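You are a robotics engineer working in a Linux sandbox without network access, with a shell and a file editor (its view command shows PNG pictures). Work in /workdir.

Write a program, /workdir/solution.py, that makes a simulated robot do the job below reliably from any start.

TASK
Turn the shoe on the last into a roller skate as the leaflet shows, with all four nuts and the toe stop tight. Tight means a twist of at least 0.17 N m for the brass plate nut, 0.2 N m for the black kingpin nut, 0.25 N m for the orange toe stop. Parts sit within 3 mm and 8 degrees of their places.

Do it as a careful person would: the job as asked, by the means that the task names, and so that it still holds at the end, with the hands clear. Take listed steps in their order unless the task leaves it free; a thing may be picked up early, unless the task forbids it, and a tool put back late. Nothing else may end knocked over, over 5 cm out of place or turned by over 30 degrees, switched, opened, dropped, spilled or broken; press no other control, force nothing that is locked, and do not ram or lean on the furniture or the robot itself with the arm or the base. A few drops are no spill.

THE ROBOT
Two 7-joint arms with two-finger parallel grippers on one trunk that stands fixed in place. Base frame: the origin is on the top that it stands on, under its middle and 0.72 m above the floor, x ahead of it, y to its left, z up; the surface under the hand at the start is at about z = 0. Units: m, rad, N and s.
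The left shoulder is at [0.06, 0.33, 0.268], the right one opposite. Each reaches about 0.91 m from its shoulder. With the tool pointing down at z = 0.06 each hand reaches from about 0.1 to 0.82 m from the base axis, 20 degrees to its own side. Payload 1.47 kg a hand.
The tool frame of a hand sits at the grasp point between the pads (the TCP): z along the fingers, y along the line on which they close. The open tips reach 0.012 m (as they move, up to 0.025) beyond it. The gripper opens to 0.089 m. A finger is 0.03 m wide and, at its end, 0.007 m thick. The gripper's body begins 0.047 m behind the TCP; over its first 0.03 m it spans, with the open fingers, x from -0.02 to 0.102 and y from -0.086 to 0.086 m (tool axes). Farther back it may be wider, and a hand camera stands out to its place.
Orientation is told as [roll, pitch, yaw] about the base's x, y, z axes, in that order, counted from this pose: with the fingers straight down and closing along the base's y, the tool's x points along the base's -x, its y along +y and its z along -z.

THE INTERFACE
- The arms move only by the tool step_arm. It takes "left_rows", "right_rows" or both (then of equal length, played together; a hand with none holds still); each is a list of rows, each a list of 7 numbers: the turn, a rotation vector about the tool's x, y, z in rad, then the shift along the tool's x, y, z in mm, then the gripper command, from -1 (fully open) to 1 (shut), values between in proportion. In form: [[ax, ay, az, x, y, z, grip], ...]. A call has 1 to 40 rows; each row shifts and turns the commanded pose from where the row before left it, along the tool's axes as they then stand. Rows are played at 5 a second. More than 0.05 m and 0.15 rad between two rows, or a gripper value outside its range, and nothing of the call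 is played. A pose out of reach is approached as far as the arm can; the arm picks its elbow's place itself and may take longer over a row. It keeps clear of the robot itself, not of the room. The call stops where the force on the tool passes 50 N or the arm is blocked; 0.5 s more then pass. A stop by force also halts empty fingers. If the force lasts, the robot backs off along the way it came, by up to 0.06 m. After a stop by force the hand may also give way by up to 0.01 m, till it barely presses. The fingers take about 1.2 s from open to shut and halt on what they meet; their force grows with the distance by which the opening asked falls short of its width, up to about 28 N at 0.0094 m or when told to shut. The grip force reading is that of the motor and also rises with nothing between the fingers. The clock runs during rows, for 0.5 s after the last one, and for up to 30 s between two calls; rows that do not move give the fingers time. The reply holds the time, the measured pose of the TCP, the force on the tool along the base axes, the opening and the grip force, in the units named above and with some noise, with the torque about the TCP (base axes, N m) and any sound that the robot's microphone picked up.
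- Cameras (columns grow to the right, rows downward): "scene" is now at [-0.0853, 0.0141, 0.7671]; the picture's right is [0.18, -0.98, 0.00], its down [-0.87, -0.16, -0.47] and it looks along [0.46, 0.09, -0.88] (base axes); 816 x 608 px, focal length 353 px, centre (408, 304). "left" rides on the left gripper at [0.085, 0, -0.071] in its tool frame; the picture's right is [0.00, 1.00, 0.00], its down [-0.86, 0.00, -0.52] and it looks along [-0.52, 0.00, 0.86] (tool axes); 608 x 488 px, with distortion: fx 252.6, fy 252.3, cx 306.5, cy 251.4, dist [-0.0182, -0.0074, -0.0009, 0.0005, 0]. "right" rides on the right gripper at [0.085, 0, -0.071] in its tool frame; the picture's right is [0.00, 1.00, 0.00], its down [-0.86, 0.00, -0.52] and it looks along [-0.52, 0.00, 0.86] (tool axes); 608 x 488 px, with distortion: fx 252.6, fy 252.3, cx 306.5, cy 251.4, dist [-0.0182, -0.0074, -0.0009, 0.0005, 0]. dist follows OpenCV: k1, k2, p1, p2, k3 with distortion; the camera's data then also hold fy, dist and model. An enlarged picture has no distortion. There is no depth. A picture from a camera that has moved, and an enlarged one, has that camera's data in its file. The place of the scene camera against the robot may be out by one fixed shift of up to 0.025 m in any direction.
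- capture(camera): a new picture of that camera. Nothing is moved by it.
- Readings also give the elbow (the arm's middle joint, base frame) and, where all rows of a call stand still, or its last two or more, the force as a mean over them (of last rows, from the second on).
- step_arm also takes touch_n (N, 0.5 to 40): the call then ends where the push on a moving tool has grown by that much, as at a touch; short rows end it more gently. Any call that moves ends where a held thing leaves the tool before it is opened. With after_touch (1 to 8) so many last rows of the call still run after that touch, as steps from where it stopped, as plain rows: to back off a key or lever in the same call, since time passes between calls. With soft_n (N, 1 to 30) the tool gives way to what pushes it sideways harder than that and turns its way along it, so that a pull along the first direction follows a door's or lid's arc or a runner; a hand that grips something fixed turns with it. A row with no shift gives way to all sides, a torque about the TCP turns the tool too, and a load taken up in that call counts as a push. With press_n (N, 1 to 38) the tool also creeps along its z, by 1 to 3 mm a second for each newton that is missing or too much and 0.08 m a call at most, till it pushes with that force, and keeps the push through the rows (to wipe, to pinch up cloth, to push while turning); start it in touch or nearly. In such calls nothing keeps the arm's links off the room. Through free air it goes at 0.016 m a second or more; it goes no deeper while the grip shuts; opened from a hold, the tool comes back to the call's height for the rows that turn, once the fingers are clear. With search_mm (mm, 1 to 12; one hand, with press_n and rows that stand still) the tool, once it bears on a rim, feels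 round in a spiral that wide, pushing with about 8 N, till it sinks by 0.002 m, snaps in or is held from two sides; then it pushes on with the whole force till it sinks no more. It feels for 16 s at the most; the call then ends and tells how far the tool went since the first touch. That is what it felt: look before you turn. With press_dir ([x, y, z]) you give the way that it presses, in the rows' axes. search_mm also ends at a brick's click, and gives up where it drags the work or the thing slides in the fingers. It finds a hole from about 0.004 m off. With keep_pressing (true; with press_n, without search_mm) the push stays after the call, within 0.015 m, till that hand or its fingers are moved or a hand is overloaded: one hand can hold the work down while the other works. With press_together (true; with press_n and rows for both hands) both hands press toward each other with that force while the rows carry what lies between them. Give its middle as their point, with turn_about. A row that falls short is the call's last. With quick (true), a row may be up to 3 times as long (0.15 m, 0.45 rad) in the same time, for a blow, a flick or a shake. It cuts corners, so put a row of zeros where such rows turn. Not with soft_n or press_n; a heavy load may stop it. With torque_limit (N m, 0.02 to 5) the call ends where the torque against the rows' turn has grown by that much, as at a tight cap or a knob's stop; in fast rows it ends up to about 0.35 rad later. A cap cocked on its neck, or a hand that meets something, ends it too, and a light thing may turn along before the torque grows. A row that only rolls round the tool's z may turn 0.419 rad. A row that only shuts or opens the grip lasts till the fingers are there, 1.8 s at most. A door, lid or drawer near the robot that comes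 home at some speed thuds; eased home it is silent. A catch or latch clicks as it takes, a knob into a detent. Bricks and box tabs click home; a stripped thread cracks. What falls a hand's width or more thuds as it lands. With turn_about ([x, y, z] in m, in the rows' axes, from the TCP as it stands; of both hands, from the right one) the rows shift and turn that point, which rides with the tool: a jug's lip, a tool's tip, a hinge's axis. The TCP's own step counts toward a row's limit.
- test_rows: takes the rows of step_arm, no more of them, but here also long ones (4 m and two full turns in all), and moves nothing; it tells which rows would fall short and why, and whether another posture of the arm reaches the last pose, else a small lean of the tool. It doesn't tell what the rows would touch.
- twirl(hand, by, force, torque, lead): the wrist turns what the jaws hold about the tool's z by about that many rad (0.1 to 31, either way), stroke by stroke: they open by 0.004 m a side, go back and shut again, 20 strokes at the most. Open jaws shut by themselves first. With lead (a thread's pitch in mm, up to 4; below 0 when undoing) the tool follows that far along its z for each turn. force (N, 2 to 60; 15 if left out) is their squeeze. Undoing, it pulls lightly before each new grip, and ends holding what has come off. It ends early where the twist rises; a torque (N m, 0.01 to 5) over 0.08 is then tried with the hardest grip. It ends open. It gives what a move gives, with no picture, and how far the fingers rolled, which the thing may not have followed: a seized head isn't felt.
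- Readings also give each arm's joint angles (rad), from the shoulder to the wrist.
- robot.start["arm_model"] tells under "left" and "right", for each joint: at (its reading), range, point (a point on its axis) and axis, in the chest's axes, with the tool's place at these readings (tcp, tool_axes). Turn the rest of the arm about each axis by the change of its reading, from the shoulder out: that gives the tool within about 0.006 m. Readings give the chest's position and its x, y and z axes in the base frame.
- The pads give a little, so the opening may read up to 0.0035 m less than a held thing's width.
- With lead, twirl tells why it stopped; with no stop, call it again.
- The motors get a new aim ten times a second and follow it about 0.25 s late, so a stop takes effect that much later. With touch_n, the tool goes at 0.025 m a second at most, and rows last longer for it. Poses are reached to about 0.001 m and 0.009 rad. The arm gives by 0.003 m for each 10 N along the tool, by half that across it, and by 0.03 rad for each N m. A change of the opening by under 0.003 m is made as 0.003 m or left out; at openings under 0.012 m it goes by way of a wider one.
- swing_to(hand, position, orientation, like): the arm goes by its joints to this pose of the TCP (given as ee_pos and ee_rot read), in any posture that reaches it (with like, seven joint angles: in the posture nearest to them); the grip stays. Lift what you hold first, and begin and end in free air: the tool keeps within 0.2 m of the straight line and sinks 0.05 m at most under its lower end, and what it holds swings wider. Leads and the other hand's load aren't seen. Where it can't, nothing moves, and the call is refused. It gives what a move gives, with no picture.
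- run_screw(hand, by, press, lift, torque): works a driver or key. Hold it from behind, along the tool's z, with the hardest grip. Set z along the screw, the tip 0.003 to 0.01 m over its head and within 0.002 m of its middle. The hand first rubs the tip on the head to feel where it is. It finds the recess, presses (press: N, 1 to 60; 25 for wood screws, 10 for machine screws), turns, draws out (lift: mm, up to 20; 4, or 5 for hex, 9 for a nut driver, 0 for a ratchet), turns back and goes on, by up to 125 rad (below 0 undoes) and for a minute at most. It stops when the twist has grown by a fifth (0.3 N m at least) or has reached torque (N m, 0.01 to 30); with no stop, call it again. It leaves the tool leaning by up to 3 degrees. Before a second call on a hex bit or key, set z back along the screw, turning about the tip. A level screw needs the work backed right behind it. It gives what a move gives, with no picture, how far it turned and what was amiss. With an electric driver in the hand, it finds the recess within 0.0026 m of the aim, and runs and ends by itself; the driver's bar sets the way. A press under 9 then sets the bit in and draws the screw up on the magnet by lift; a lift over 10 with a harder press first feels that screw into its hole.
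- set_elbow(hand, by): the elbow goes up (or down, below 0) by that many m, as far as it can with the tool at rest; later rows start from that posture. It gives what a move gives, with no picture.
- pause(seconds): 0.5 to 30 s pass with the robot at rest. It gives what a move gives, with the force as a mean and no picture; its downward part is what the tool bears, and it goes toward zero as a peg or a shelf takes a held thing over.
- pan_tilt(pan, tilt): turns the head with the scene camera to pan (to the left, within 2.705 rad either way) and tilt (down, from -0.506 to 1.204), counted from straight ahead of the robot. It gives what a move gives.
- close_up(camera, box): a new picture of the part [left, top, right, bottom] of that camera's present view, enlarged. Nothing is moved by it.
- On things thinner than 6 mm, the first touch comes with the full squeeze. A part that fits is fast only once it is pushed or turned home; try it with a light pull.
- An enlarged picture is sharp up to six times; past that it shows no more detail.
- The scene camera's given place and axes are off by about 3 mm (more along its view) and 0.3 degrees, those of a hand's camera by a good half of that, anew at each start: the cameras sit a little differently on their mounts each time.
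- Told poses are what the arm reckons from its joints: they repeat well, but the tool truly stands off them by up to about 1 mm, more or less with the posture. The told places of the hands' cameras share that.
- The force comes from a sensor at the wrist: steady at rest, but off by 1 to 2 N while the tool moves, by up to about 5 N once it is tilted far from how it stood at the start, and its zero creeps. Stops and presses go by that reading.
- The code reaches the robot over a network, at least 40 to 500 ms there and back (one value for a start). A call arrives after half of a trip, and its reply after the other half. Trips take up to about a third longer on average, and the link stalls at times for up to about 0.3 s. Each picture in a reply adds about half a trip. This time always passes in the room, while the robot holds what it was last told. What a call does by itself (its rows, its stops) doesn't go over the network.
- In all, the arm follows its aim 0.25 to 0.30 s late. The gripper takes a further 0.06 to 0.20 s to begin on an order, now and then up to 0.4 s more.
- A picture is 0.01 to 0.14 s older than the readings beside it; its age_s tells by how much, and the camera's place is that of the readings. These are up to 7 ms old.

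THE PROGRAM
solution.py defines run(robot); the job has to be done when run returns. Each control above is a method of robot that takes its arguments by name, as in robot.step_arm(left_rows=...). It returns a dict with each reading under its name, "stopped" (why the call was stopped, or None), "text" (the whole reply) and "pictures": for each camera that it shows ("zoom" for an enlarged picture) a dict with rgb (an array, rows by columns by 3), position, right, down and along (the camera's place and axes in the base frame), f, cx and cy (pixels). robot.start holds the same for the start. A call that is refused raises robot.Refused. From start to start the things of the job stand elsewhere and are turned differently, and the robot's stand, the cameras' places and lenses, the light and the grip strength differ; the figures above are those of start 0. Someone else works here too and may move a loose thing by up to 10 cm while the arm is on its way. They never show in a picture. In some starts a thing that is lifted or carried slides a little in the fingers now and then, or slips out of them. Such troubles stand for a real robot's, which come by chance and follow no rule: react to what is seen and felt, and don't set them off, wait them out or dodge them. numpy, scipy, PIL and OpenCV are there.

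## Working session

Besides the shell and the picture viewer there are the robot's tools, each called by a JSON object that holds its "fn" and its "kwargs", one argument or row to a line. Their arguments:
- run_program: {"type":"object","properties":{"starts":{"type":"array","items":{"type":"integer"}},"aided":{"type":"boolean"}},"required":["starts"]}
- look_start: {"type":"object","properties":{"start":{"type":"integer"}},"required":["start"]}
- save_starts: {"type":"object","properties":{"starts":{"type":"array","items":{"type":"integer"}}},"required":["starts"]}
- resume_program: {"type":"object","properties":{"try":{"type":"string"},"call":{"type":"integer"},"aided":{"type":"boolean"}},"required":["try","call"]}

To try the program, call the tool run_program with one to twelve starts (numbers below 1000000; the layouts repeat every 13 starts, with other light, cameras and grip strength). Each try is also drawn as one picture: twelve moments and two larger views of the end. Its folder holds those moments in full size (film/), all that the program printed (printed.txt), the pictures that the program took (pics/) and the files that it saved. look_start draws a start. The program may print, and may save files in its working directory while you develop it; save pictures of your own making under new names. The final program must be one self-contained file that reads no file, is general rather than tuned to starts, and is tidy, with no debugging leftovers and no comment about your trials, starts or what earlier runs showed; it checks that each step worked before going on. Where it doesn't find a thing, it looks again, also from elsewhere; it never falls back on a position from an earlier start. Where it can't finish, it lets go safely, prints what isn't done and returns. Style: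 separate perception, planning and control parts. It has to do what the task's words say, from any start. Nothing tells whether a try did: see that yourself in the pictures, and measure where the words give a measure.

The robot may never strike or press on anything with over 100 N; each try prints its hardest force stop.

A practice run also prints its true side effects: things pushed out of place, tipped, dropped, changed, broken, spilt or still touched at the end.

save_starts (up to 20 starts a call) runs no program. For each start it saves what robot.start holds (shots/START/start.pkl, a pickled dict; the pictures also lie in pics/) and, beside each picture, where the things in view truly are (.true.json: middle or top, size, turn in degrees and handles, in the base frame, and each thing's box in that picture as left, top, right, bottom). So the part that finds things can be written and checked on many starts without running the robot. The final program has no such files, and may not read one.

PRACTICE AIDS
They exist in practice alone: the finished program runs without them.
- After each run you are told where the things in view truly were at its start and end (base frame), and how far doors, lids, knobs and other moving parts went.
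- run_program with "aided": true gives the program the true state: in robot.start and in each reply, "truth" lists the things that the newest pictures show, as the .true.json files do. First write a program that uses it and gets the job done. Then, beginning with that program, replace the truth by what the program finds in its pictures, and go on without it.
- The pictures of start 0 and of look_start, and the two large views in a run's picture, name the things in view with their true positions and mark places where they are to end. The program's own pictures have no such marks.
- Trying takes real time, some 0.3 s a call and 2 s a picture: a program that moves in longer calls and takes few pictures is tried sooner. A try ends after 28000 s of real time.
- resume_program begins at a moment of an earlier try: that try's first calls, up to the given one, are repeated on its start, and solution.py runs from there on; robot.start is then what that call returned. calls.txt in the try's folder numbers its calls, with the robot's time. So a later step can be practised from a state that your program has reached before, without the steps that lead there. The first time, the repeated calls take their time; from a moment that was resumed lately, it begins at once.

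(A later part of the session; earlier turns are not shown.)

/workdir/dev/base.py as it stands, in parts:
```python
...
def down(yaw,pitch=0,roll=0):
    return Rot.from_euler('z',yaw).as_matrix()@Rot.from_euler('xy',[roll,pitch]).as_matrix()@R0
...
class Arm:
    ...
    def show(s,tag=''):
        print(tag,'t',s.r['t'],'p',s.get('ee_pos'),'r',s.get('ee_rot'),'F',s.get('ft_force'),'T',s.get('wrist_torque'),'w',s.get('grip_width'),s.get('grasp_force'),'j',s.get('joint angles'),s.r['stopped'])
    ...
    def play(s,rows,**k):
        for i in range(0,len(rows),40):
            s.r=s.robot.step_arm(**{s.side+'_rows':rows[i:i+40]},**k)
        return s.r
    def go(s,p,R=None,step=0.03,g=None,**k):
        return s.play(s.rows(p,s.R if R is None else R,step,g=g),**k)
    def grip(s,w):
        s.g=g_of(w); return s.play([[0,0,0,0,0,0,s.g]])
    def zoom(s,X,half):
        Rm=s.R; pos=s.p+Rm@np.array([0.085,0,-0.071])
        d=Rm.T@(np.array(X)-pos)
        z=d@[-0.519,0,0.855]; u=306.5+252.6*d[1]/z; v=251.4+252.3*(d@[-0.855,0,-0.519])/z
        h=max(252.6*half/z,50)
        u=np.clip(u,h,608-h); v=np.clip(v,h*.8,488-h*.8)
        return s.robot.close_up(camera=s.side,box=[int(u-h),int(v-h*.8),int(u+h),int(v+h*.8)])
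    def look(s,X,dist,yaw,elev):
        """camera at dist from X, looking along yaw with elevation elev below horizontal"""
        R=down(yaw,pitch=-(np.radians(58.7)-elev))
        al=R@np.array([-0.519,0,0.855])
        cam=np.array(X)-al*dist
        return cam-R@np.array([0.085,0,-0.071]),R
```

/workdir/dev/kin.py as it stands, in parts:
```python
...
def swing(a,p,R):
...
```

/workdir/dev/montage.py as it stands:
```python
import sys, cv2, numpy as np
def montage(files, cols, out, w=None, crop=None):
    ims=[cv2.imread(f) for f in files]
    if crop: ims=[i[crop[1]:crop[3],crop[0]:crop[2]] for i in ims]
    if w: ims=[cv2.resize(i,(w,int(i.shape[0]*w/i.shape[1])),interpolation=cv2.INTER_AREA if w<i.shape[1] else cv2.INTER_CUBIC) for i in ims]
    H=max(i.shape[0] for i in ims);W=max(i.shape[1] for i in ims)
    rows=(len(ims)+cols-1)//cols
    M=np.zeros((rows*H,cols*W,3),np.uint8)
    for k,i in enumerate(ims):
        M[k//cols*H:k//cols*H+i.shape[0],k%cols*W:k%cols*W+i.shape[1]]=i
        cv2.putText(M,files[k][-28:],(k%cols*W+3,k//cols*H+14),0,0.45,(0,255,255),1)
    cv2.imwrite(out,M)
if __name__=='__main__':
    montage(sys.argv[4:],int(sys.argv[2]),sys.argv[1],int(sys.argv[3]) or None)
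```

View /workdir/dev/m1.png

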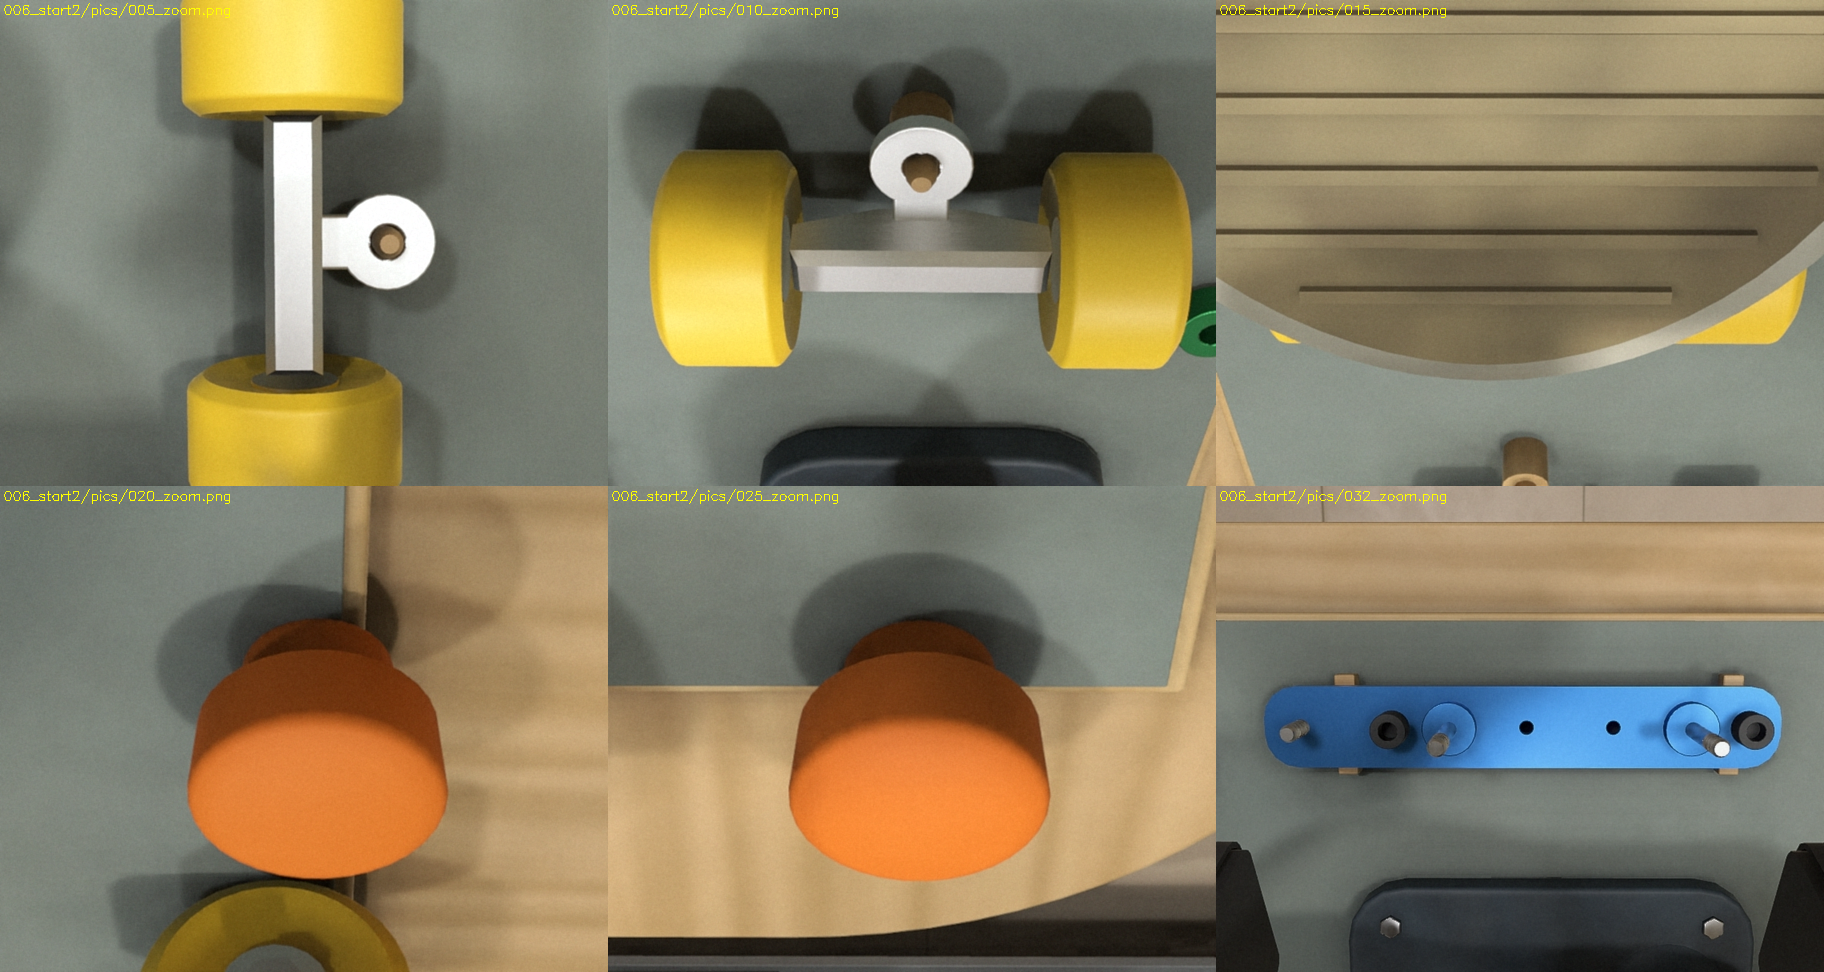

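View /workdir/dev/m2.png

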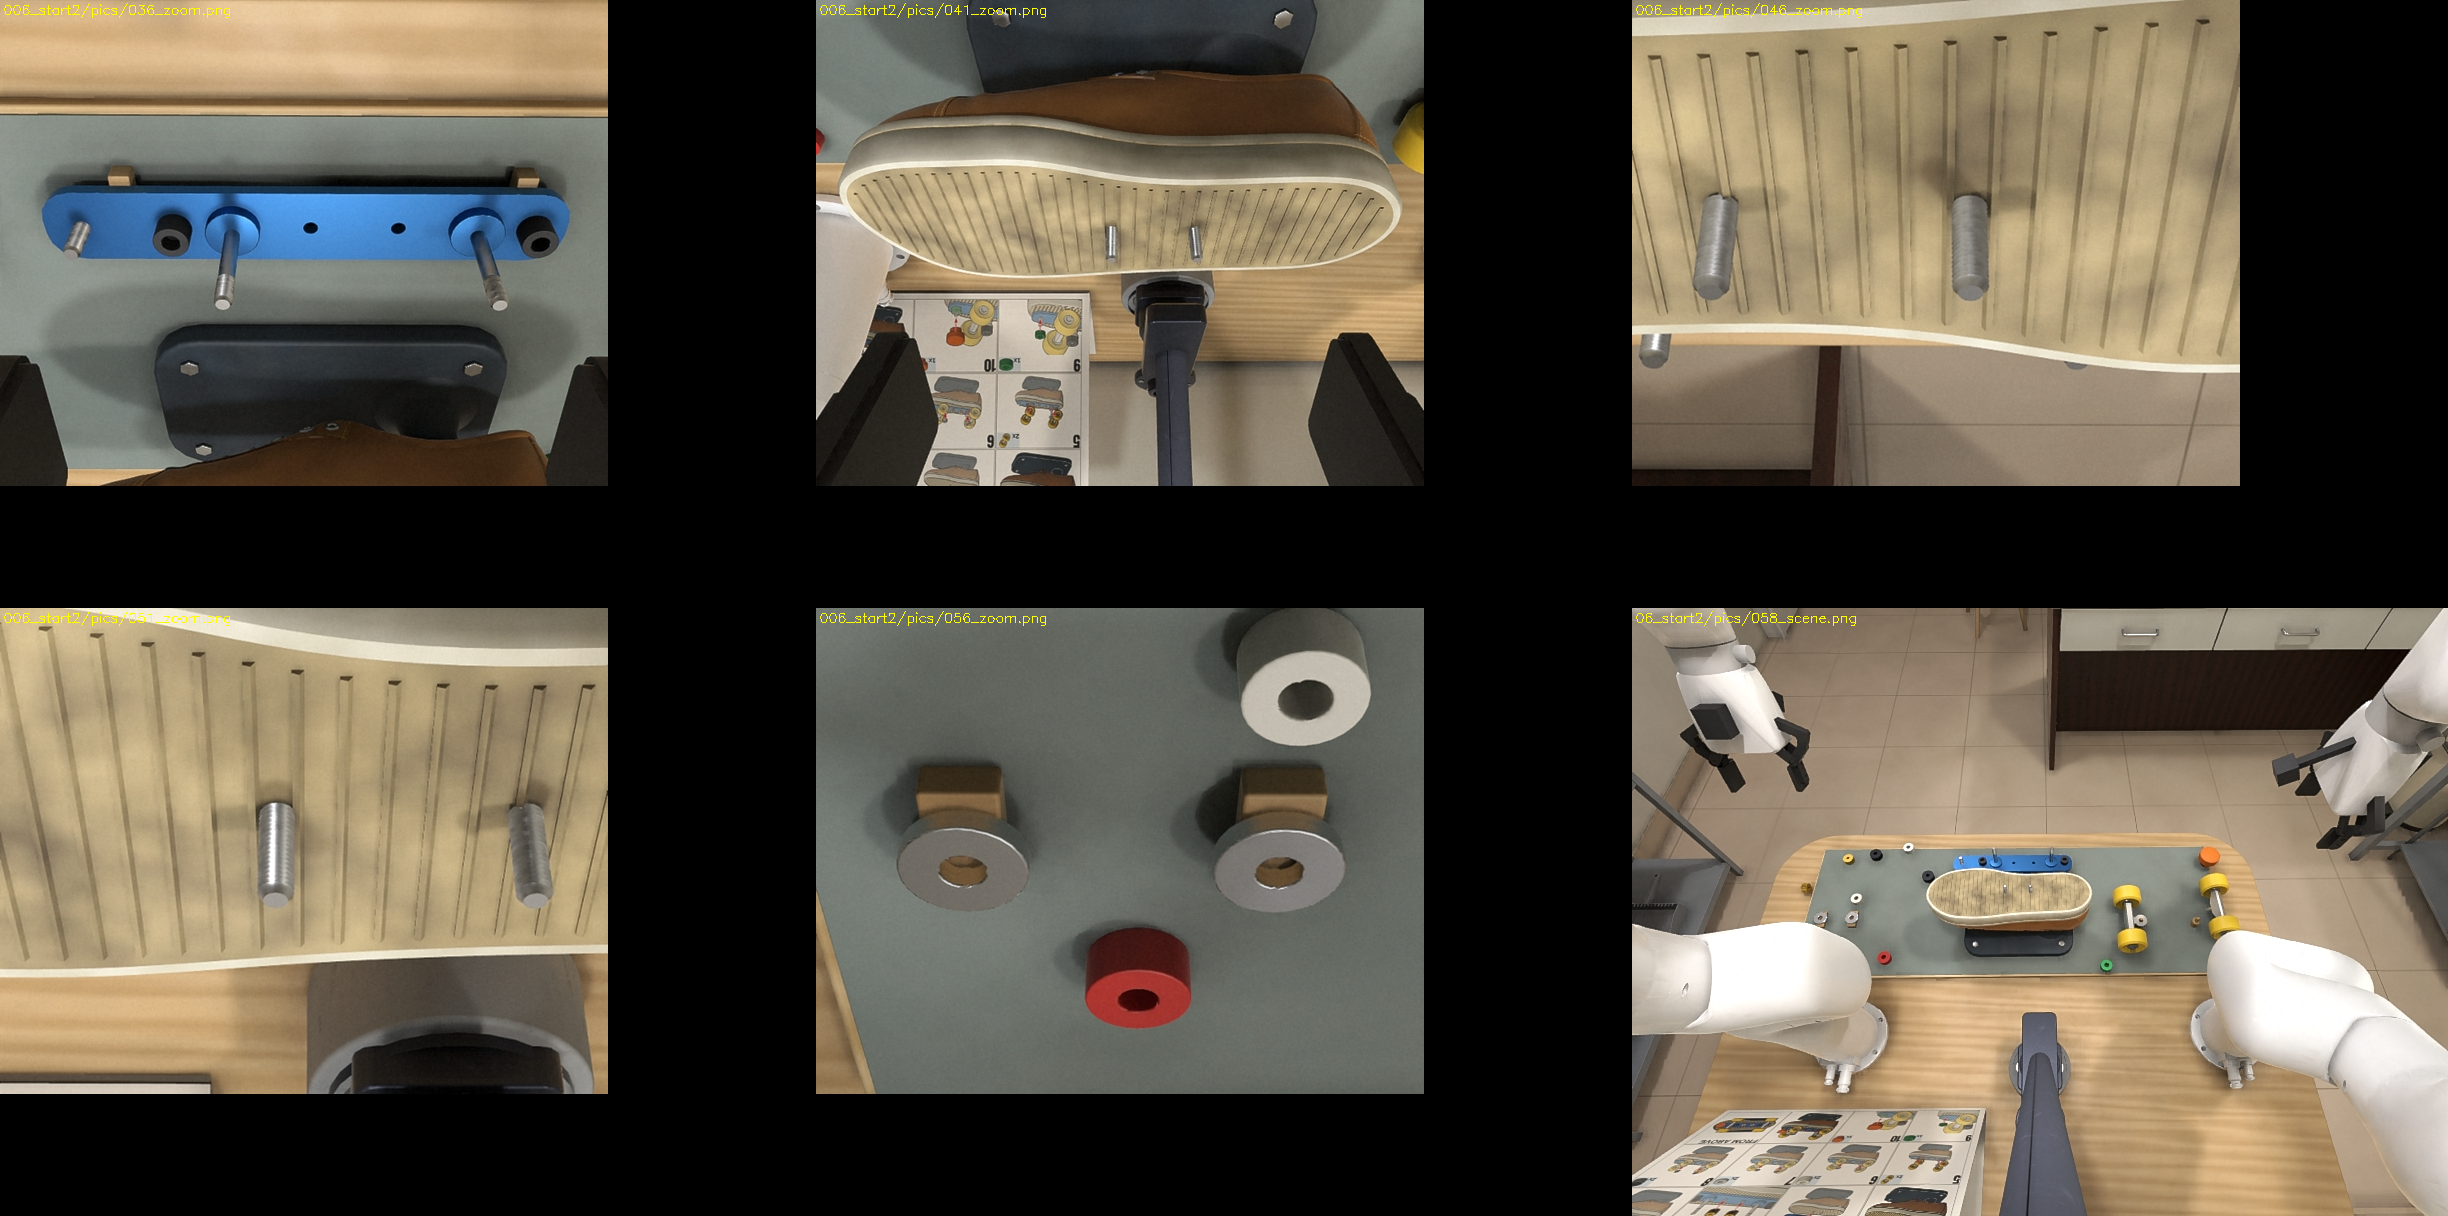

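```bash
cd /workdir; cat > dev/tri.py <<'E'
import json,numpy as np
np.set_printoptions(precision=1,suppress=True,linewidth=150)
def cam(f): return json.load(open(f))
def ray(s,u,v): d=np.array(s['along'])+np.array(s['right'])*(u-s['cx'])/s['f']+np.array(s['down'])*(v-s['cy'])/s['f']; return d/np.linalg.norm(d)
def hit(s,u,v,z,ax=2): d=ray(s,u,v); return (np.array(s['position'])+d*(z-s['position'][ax])/d[ax])*1000
def tri(*obs):
    A=np.zeros((3,3));b=np.zeros(3)
    for s,u,v in obs:
        d=ray(s,u,v);M=np.eye(3)-np.outer(d,d);A+=M;b+=M@s['position']
    return np.linalg.solve(A,b)*1000
E
python3 - <<'E'
import sys; sys.path.insert(0,'dev')
from tri import *
d='runs/006_start2/pics/%03d_zoom.json'
a,b=cam(d%32),cam(d%36)
for n,p,q in [('toe',(72,245),(72,253)),('cup1',(173,245),(171,243)),('kp1',(221,261),(223,304)),('h1',(310,241),(310.5,228)),('h2',(397,241),(398,228)),('kp2',(505,262),(500,305)),('cup2',(540,245),(540,244)),('b1',(233,242),(232,232)),('b2',(476,242),(477,233))]:
    print(n,tri((a,*p),(b,*q)))
print([hit(a,u,v,0.027) for u,v in [(49,240),(566,240),(300,200),(300,281),(303,241),(317,241)]])
print([hit(a,u,v,0.031) for u,v in [(206,242),(260,242)]],[hit(a,u,v,0.039) for u,v in [(154,245),(192,245),(164,245),(182,245)]])
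a,b=cam(d%46),cam(d%51)
print('stud toe',tri((a,1971-1632,293),(b,275,901-608)),'heel',tri((a,1710-1632,292),(b,536,901-608)))
print('stud base',hit(a,339,195,0.264,0),hit(a,1952-1632,230,0.267,0),hit(a,1988-1632,230,0.267,0),hit(a,1960-1632,293,0.169),hit(a,1982-1632,293,0.169))
a,b=cam(d%5),cam(d%10)
print('ring',tri((a,388,242),(b,921-608,168)))
for n,p,q in [('top',(274,122),(800-608,292)),('top',(312,122),(798-608,267)),('top',(275,370),(1042-608,293)),('top',(313,370),(1044-608,268)),('sh',(322,116),(791-608,251)),('sh',(323,374),(1051-608,252)),('neck',(322,217),(895-608,219)),('neck',(323,267),(947-608,219))]:
    print(n,tri((a,*p),(b,*q)))
print([hit(a,u,v,0.028) for u,v in [(388,195),(388,289),(435,242),(370,242),(405,242)]])
E
```

```text
toe [413.8 157.5  46.2]
cup1 [412.3 114.2  37.1]
kp1 [412.7  86.4  77.1]
h1 [412.3  49.8  25.6]
h2 [412.3   7.8  25.4]
kp2 [412.5 -28.9  77. ]
cup2 [412.5 -57.1  37.2]
b1 [412.3  86.9  28.9]
b2 [412.5 -29.3  29.3]
[array([412.9, 175.6,  27. ]), array([413.1, -73. ,  27. ]), array([432.3,  54.7,  27. ]), array([392.8,  54.8,  27. ]), array([412.5,  53.3,  27. ]), array([412.5,  46.6,  27. ])]
[array([412.7,  99.4,  31. ]), array([412.7,  73.7,  31. ])] [array([412.6, 122.2,  39. ]), array([412.6, 104.6,  39. ]), array([412.6, 117.6,  39. ]), array([412.6, 109.3,  39. ])]
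stud toe [266.9  54.3 167.7] heel [267.1  12.2 167.7]
stud base [264.   55.  149.1] [267.   51.8 154.3] [267.   57.8 154.2] [265.3  53.  169. ] [265.3  56.5 169. ]
ring [ 271.9 -201.9   32.8]
top [ 301.8 -173.4   47. ]
top [ 301.7 -182.4   47.1]
top [ 241.7 -173.1   46.4]
top [ 241.9 -182.4   46.8]
sh [ 303.3 -184.8   44.1]
sh [ 240.2 -184.9   43.8]
neck [ 278.3 -184.9   32.6]
neck [ 265.4 -185.1   32.7]
[array([ 285.1, -202.4,   28. ]), array([ 260.3, -202.4,   28. ]), array([ 272.7, -214.7,   28. ]), array([ 272.8, -197.7,   28. ]), array([ 272.7, -206.8,   28. ])]
```

```bash
cd /workdir; cat > dev/e3.py <<'E'
def run(robot):
    L=Arm(robot,'left'); Rr=Arm(robot,'right')
    rad=np.radians
    swing(Rr,[0.35,-0.2,0.35],down(rad(-90)))
    X=[0.35,-0.2,0.38]
    swing(L,*L.look(X,0.3,rad(270),rad(0)))
    for w in (0.089,0.05,0.028,0.014):
        Rr.grip(w); Rr.show('w'); L.zoom(X,0.1)
    swing(Rr,[0.35,-0.2,0.35],down(rad(-180)))
    L.zoom([0.38,-0.2,0.42],0.14)
    robot.capture(camera='left')
    # tip reach
    swing(Rr,[0.37,-0.24,0.2],down(rad(-180)))
    Rr.go([0.37,-0.24,0.05])
    for w in (0.0,0.022,0.04,0.06):
        Rr.grip(w); Rr.go([0.37,-0.24,0.04]); Rr.go([0.37,-0.24,0.02],step=0.001,touch_n=2); Rr.show('touch'); print(Rr.r['text'][:100] if w==0 else ''); Rr.go([0.37,-0.24,0.05])
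    Rr.grip(0.03)
    swing(Rr,[0.272,-0.176,0.2],down(rad(-180)))
    Rr.go([0.272,-0.176,0.08],down(rad(-180))); Rr.go([0.272,-0.176,0.0605],down(rad(-180)),step=0.005); Rr.show()
    Rr.grip(0); Rr.show('held')
    Rr.go([0.272,-0.176,0.2]); Rr.show()
    robot.capture(camera='right')
    X=[0.35,-0.2,0.32]
    swing(L,*L.look(X,0.3,rad(270),rad(0)))
    for yaw in (-180,-130,-60,-20):
        swing(Rr,[0.35,-0.2,0.35],down(rad(yaw)))
        L.zoom(X,0.075)
    swing(Rr,[0.35,-0.2,0.35],down(rad(-90),roll=0,pitch=rad(70)))
    L.zoom(X,0.09)
E
cat dev/base.py dev/kin.py dev/e3.py > solution.py
```

```text
(no output)
```

{"fn": "run_program", "kwargs": {
  "starts": [2]
}}

```text
start 2: the program ran to its end; ended at 62 s after 49 calls; force stops 0; side effects: skate truck is still touched; picture: runs/007_start2/film.png
truly, at the start (base frame, m): blue skate plate middle [0.412, 0.053, 0.049], turned 90.0 degrees; red truck cushion middle [0.203, 0.292, 0.017], turned 139.0 degrees; skate truck middle [0.272, -0.181, 0.038], turned 90.0 degrees; white truck cushion middle [0.459, 0.281, 0.017], turned 137.0 degrees; cushion retainer middle [0.287, 0.369, 0.021], turned 90.0 degrees; red truck cushion middle [0.24, 0.396, 0.017], turned 64.0 degrees; skate truck middle [0.298, -0.359, 0.034], turned 91.0 degrees; white truck cushion middle [0.332, 0.369, 0.017], turned 19.0 degrees; cushion retainer middle [0.287, 0.431, 0.021], turned 90.0 degrees; green toe spacer middle [0.184, -0.127, 0.016], turned 84.0 degrees; brass plate nut middle [0.364, 0.484, 0.01], turned 179.0 degrees; black kingpin nut middle [0.385, 0.23, 0.017], turned 37.0 degrees; brass plate nut middle [0.431, 0.406, 0.017], turned -152.0 degrees; black kingpin nut middle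 [0.442, 0.349, 0.017], turned -121.0 degrees; orange toe stop middle [0.42, -0.362, 0.027], turned -30.0 degrees; skate shoe middle [0.267, 0.05, 0.09], turned 90.0 degrees
truly, at the end (base frame, m): blue skate plate middle [0.412, 0.053, 0.049], turned 90.0 degrees; red truck cushion middle [0.203, 0.292, 0.017], turned 139.0 degrees; skate truck middle [0.355, -0.178, 0.342], turned 179.0 degrees; white truck cushion middle [0.459, 0.281, 0.017], turned 137.0 degrees; cushion retainer middle [0.287, 0.369, 0.021], turned 90.0 degrees; red truck cushion middle [0.24, 0.396, 0.017], turned 64.0 degrees; skate truck middle [0.298, -0.359, 0.034], turned 91.0 degrees; white truck cushion middle [0.332, 0.369, 0.017], turned 19.0 degrees; cushion retainer middle [0.287, 0.431, 0.021], turned 90.0 degrees; green toe spacer middle [0.184, -0.127, 0.016], turned 84.0 degrees; brass plate nut middle [0.364, 0.484, 0.01], turned 179.0 degrees; black kingpin nut middle [0.385, 0.23, 0.017], turned 37.0 degrees; brass plate nut middle [0.431, 0.406, 0.017], turned -152.0 degrees; black kingpin nut middle [0.442, 0.349, 0.017], turned -121.0 degrees; orange toe stop middle [0.42, -0.362, 0.027], turned -30.0 degrees; skate shoe middle [0.267, 0.05, 0.09], turned 90.0 degrees
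0.023, 2.775, 0.002, 0.403, 0.278] stopped in row 10 (right hand): the force on the tool changed by as much as was asked; the commanded pose now lies on the row's line, as far along as the tool got

swing [ 0.272 -0.176  0.2  ] [ 0.63 -0.73 -0.    2.74  0.    1.14  0.63] 0.0 dt 1.6
 t 44.6 p [0.2717, -0.1759, 0.2009] r [0.0, 0.003, -3.138] F [-0.1, 0.2, 0.2] T [-0.02, -0.01, 0.0] w 0.0301 0.0 j [0.607, -0.738, 0.023, 2.74, 0.014, 1.136, 0.614] None
 t 47.7 p [0.2727, -0.1759, 0.0608] r [0.0, -0.002, 3.136] F [0.1, 0.0, 0.0] T [0.0, 0.0, 0.0] w 0.0301 0.1 j [0.592, -0.372, 0.042, 2.965, 0.031, 0.548, 0.609] None
held t 49.2 p [0.2726, -0.176, 0.0608] r [0.001, -0.002, 3.142] F [-0.4, -0.1, 0.1] T [0.05, -0.02, 0.0] w 0.0144 28.1 j [0.593, -0.372, 0.04, 2.967, 0.031, 0.548, 0.606] None
 t 50.9 p [0.2708, -0.1757, 0.1997] r [0.001, -0.004, 3.142] F [0.1, 0.2, -2.4] T [-0.03, 0.0, -0.01] w 0.014 28.1 j [0.602, -0.735, 0.026, 2.74, 0.021, 1.138, 0.613] None
swing [ 0.35  -0.005  0.356] [ 1.58 -0.83 -0.82  2.56  0.32  0.46  2.05] 0.0 dt 43.6
 t 52.1 p [0.3495, -0.0046, 0.3552] r [0.0, -1.023, -1.57] F [0.3, 0.5, 0.8] T [0.08, 0.02, -0.05] w 0.0887 0.1 j [1.599, -0.85, -0.841, 2.567, 0.26, 0.454, 2.091] None
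swing [ 0.35 -0.2   0.35] [ 0.42 -0.54 -0.    2.19  0.    1.49  0.42] 0.0 dt 2.7
 t 53.6 p [0.3501, -0.2004, 0.3495] r [0.001, -0.004, 3.14] F [0.1, 0.2, -2.1] T [-0.03, 0.01, 0.0] w 0.014 27.9 j [0.415, -0.538, 0.002, 2.189, 0.003, 1.494, 0.419] None
swing [ 0.35 -0.2   0.35] [ 0.42 -0.54 -0.    2.19  0.    1.49 -0.45] 0.0 dt 2.0
 t 55.6 p [0.3498, -0.2001, 0.3497] r [-0.002, -0.002, -2.271] F [0.3, 0.0, -2.4] T [0.0, 0.05, 0.0] w 0.014 28.0 j [0.433, -0.539, -0.009, 2.189, -0.003, 1.494, -0.445] None
swing [ 0.35 -0.2   0.35] [ 0.42 -0.54 -0.    2.19  0.    1.49 -1.67] 0.0 dt 2.4
 t 58.0 p [0.3495, -0.2002, 0.3499] r [-0.002, 0.002, -1.051] F [0.2, 0.0, -2.1] T [0.01, 0.02, 0.0] w 0.014 28.0 j [0.436, -0.539, -0.012, 2.189, -0.003, 1.496, -1.665] None
swing [ 0.35 -0.2   0.35] [ 0.42 -0.54 -0.    2.19  0.    1.49 -2.37] 0.0 dt 1.8
 t 59.8 p [0.3495, -0.2004, 0.3496] r [-0.002, 0.003, -0.353] F [0.0, -0.1, -2.1] T [0.01, 0.01, 0.0] w 0.014 28.0 j [0.429, -0.539, -0.007, 2.189, -0.002, 1.496, -2.365] None
swing [ 0.35 -0.2   0.35] [ 0.78 -0.95 -0.86  2.62  0.61  1.14 -1.69] 0.0 dt 2.3
 t 62.1 p [0.3504, -0.2001, 0.3505] r [-0.011, 1.218, -1.581] F [0.0, -0.3, -1.5] T [-0.15, -0.02, -0.02] w 0.014 27.8 j [0.78, -0.939, -0.859, 2.613, 0.609, 1.14, -1.682] None
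```

```bash
cd /workdir; grep -E '^(w|touch)' runs/007_start2/printed.txt | cut -c1-130; F=(runs/007_start2/pics/*zoom.png); echo ${#F[@]}; python3 dev/montage.py dev/m1.png 3 0 ${F[@]:0:5} runs/007_start2/pics/0[1-9]*left.png;  python3 dev/montage.py dev/m2.png 3 0 ${F[@]:5} runs/007_start2/pics/0[1-9]*right.png
```

```text
w t 9.3 p [0.3497, -0.2, 0.3502] r [-0.002, -0.005, -1.572] F [-0.1, -0.2, 0.4] T [0.04, -0.02, 0.0] w 0.0887 0.1 j [0.422, -0.538
w t 11.0 p [0.3497, -0.1997, 0.3502] r [-0.002, -0.002, -1.572] F [0.3, -0.3, 0.0] T [0.05, 0.05, 0.01] w 0.05 0.0 j [0.422, -0.53
w t 12.5 p [0.3497, -0.1998, 0.3501] r [-0.002, -0.002, -1.572] F [0.2, -0.2, 0.1] T [0.04, 0.03, 0.0] w 0.0281 0.0 j [0.422, -0.5
w t 13.9 p [0.3497, -0.1998, 0.35] r [-0.002, -0.002, -1.572] F [0.3, -0.3, 0.0] T [0.06, 0.03, 0.0] w 0.014 0.0 j [0.422, -0.539,
touch t 24.6 p [0.3703, -0.2407, 0.0345] r [0.002, -0.004, -3.138] F [-0.3, -0.3, 0.4] T [0.03, 0.0, 0.0] w 0.0 21.8 j [0.264, -0.
touch t 29.7 p [0.3693, -0.2403, 0.0354] r [0.0, -0.002, -3.138] F [-0.4, -0.1, 0.8] T [0.02, -0.01, -0.01] w 0.022 0.0 j [0.264, 
touch t 34.8 p [0.3703, -0.2401, 0.0345] r [0.0, -0.002, -3.138] F [-0.1, -0.1, 0.5] T [0.02, -0.01, 0.0] w 0.04 0.1 j [0.262, -0.
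touch t 40.5 p [0.3704, -0.2403, 0.0312] r [0.0, 0.0, -3.138] F [0.3, -0.2, 0.5] T [0.04, 0.02, 0.0] w 0.0599 0.0 j [0.26, -0.037,
10
```

View /workdir/dev/m1.png

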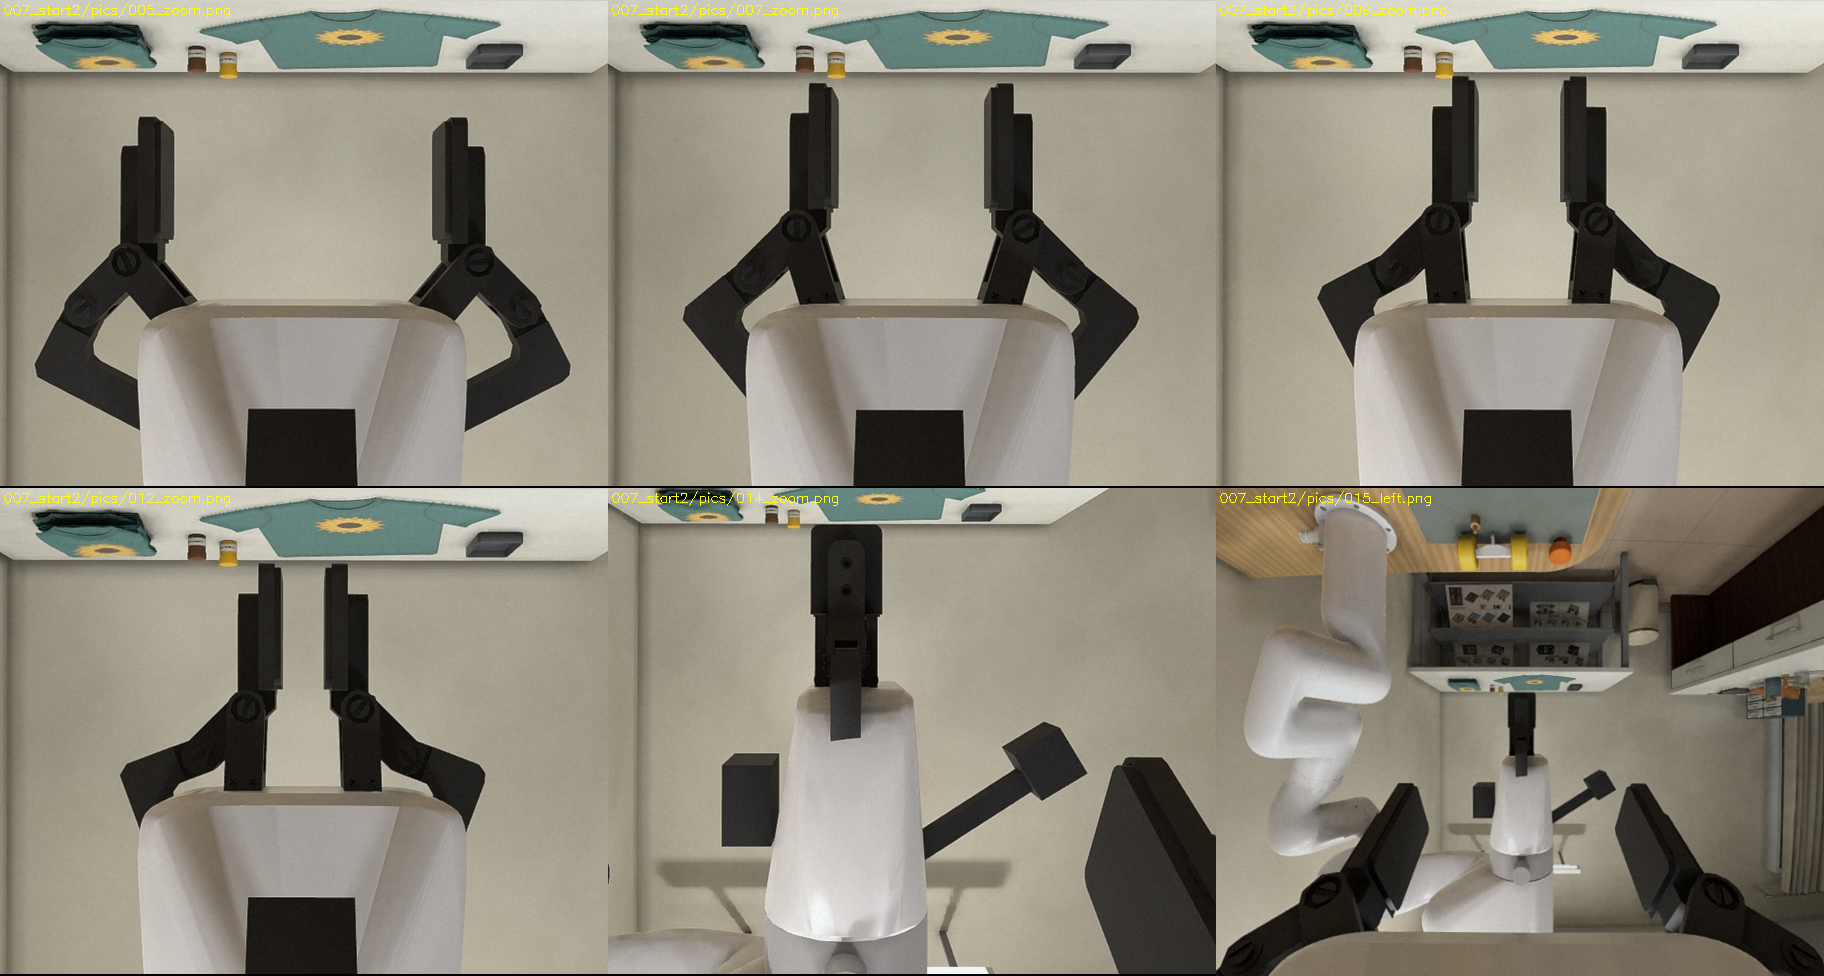

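View /workdir/dev/m2.png

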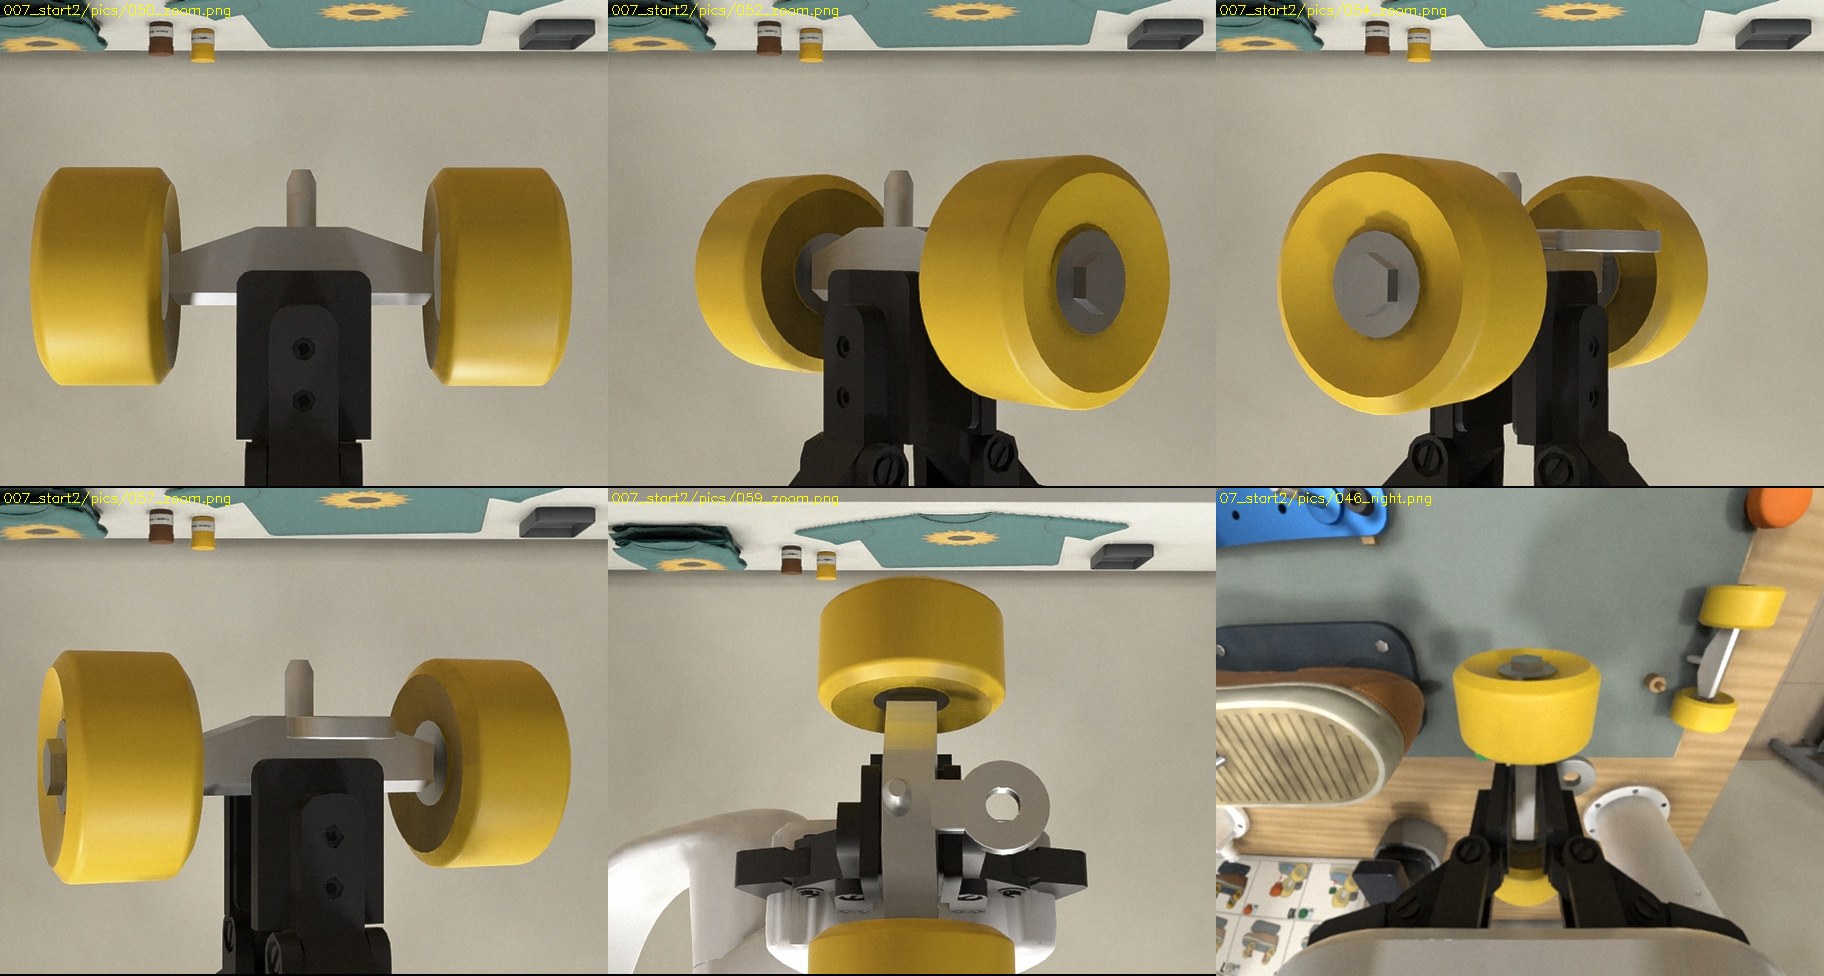

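```bash
cd /workdir
cat > dev/e4.py <<'E'
def run(robot):
    L=Arm(robot,'left'); Rr=Arm(robot,'right')
    rad=np.radians
    def extra(): print('   >>',[l for l in L.r['text'].split('\n') if not l.startswith(('left_','right_','t:','chest','head'))])
    swing(Rr,[0.35,-0.3,0.3],down(rad(-180)))
    D=down(rad(90))
    L.grip(0.054)
    swing(L,[0.412,0.045,0.25],D)
    L.go([0.412,0.045,0.07],D); L.go([0.412,0.045,0.0455],D,step=0.005); L.show()
    L.grip(0); L.show('held')
    L.go([0.412,0.045,0.23],D); L.show(); L.go([0.267,0.045,0.23],D); L.go([0.267,0.045,0.2],D,step=0.01); L.go([0.267,0.045,0.2],D); L.show()
    robot.capture(camera='left')
    L.go([0.267,0.045,0.17],D,step=0.002,touch_n=6); L.show('down'); extra()
    if L.p[2]>0.18:
        L.play([[0,0,0,0,0,0,1]]*5,press_n=8,search_mm=4); L.show('search'); extra()
    L.grip(0.054); L.go([0.267,0.045,0.3],D)
    robot.capture(camera='left')
    L.grip(0.035)
    swing(L,[0.463,0.238,0.2],D); L.go([0.463,0.238,0.06],D); L.go([0.463,0.238,0.04],D,step=0.005); L.show()
    L.grip(0); L.show('held')
    L.go([0.463,0.238,0.27],D); swing(L,[0.267,0.052,0.27],D); L.go([0.267,0.052,0.205],D,step=0.01);L.go([0.267,0.052,0.205],D); L.show()
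    L.zoom([0.267,0.052,0.175],0.03)
    L.go([0.267,0.052,0.185],D,step=0.001,touch_n=4); L.show('down'); extra()
    L.zoom([0.267,0.052,0.175],0.03)
    for i in range(3):
        L.r=robot.twirl(hand='left',by=6.28,lead=1.0,torque=0.2); L.show('twirl'); extra()
        L.zoom([0.267,0.052,0.17],0.03)
E
cat dev/base.py dev/kin.py dev/e4.py > solution.py
```

```text
(no output)
```

{"fn": "run_program", "kwargs": {
  "starts": [10]
}}

```text
start 10: the program ran to its end; ended at 75 s after 34 calls; force stops 0; side effects: none; picture: runs/008_start10/film.png
truly, at the start (base frame, m): blue skate plate middle [0.412, 0.053, 0.049], turned 90.0 degrees; red truck cushion middle [0.44, 0.305, 0.017], turned 88.0 degrees; skate truck middle [0.193, -0.179, 0.035], turned -9.0 degrees; white truck cushion middle [0.221, 0.358, 0.017], turned 144.0 degrees; cushion retainer middle [0.287, 0.369, 0.021], turned 90.0 degrees; red truck cushion middle [0.39, 0.398, 0.017], turned -78.0 degrees; skate truck middle [0.389, -0.288, 0.035], turned -93.0 degrees; white truck cushion middle [0.201, 0.432, 0.017], turned -60.0 degrees; cushion retainer middle [0.287, 0.431, 0.021], turned 90.0 degrees; green toe spacer middle [0.305, -0.179, 0.016], turned 141.0 degrees; brass plate nut middle [0.463, 0.238, 0.017], turned 2.0 degrees; black kingpin nut middle [0.404, 0.463, 0.017], turned -151.0 degrees; brass plate nut middle [0.462, 0.369, 0.017], turned 178.0 degrees; black kingpin nut middle [0.387, 0.283, 0.017], turned -166.0 degrees; orange toe stop middle [0.372, -0.122, 0.027], turned -170.0 degrees; skate shoe middle [0.267, 0.05, 0.09], turned 90.0 degrees
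truly, at the end (base frame, m): blue skate plate middle [0.268, 0.056, 0.179], turned 90.0 degrees; red truck cushion middle [0.44, 0.305, 0.017], turned 88.0 degrees; skate truck middle [0.193, -0.179, 0.035], turned -9.0 degrees; white truck cushion middle [0.221, 0.358, 0.017], turned 144.0 degrees; cushion retainer middle [0.287, 0.369, 0.021], turned 90.0 degrees; red truck cushion middle [0.39, 0.398, 0.017], turned -78.0 degrees; skate truck middle [0.389, -0.288, 0.035], turned -93.0 degrees; white truck cushion middle [0.201, 0.432, 0.017], turned -60.0 degrees; cushion retainer middle [0.287, 0.431, 0.021], turned 90.0 degrees; green toe spacer middle [0.305, -0.179, 0.016], turned 141.0 degrees; brass plate nut middle [0.268, 0.046, 0.167], turned -170.0 degrees; black kingpin nut middle [0.404, 0.463, 0.017], turned -151.0 degrees; brass plate nut middle [0.462, 0.369, 0.017], turned 178.0 degrees; black kingpin nut middle [0.387, 0.283, 0.017], turned -166.0 degrees; orange toe stop middle [0.372, -0.122, 0.027], turned -170.0 degrees; skate shoe middle [0.267, 0.05, 0.09], turned 90.0 degrees
the commanded pose is now the measured one']
swing [0.463 0.238 0.2  ] [ 0.22 -0.15 -0.    2.29  0.    1.   -1.35] 0.0 dt 1.6
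 t 35.6 p [0.4635, 0.2381, 0.2003] r [0.0, -0.002, 1.573] F [0.1, -0.5, 0.0] T [0.07, 0.02, 0.0] w 0.0347 0.1 j [0.234, -0.152, -0.009, 2.29, -0.002, 1.004, -1.344] None
 t 38.8 p [0.4625, 0.2382, 0.0396] r [0.0, -0.002, 1.571] F [-0.2, 0.2, 0.1] T [-0.02, -0.03, 0.0] w 0.0347 0.1 j [0.229, 0.173, -0.003, 2.459, -0.002, 0.51, -1.344] None
held t 40.2 p [0.4627, 0.2379, 0.0398] r [-0.002, 0.004, 1.571] F [-0.1, -0.4, 0.2] T [0.01, -0.01, 0.0] w 0.0207 22.9 j [0.225, 0.171, 0.0, 2.461, 0.005, 0.508, -1.353] None
swing [0.267 0.052 0.27 ] [ 0.93 -0.44 -0.    2.35  0.    1.24 -0.64] 0.0 dt 1.7
 t 44.1 p [0.2664, 0.0519, 0.2698] r [-0.002, 0.002, 1.571] F [-0.3, 0.0, 0.1] T [0.01, -0.05, 0.0] w 0.0207 22.6 j [0.911, -0.447, 0.017, 2.351, 0.009, 1.236, -0.648] None
 t 46.9 p [0.2674, 0.0523, 0.2058] r [0.0, 0.0, 1.571] F [-0.2, -0.1, -0.5] T [0.02, -0.02, 0.0] w 0.0207 23.0 j [0.904, -0.394, 0.024, 2.496, 0.01, 1.04, -0.651] None
down t 49.8 p [0.2671, 0.0518, 0.198] r [0.0, 0.0, 1.571] F [-0.3, 0.3, 0.2] T [-0.02, -0.03, 0.0] w 0.0207 22.5 j [0.902, -0.384, 0.026, 2.51, 0.012, 1.016, -0.649] stopped in row 11 (left hand): the force on the tool changed by as much as was asked; the commanded pose now lies on the row's line, as far along as the tool got
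   >> ["left joints allow a turn about the tool's z of: [3.316, -4.538]", "stopped in row 11 (left hand): the force on the tool changed by as much as was asked; the commanded pose now lies on the row's line, as far along as the tool got"]
twirl t 70.5 p [0.2664, 0.0527, 0.2014] r [0.007, 0.0, 1.742] F [-0.2, -0.3, 0.2] T [0.03, -0.02, 0.0] w 0.0 18.6 j [1.332, -0.421, -0.375, 2.501, -0.166, 1.044, -0.33] the grip shut on nothing
   >> ['fingers rolled: 2.967', 'strokes: 2', 'stopped: the grip shut on nothing']
twirl t 72.7 p [0.2664, 0.0526, 0.2013] r [0.007, 0.0, 1.742] F [-0.3, -0.3, -0.2] T [0.05, -0.04, 0.0] w 0.0 18.1 j [1.332, -0.421, -0.375, 2.501, -0.166, 1.044, -0.33] the jaws are shut, and hold nothing
   >> ['fingers rolled: 0.0', 'strokes: 0', 'stopped: the jaws are shut, and hold nothing']
twirl t 74.8 p [0.2664, 0.0526, 0.2013] r [0.007, 0.0, 1.742] F [0.0, -0.3, 0.0] T [0.05, 0.0, 0.0] w 0.0 18.5 j [1.332, -0.421, -0.375, 2.501, -0.166, 1.044, -0.33] the jaws are shut, and hold nothing
   >> ['fingers rolled: 0.0', 'strokes: 0', 'stopped: the jaws are shut, and hold nothing']
```

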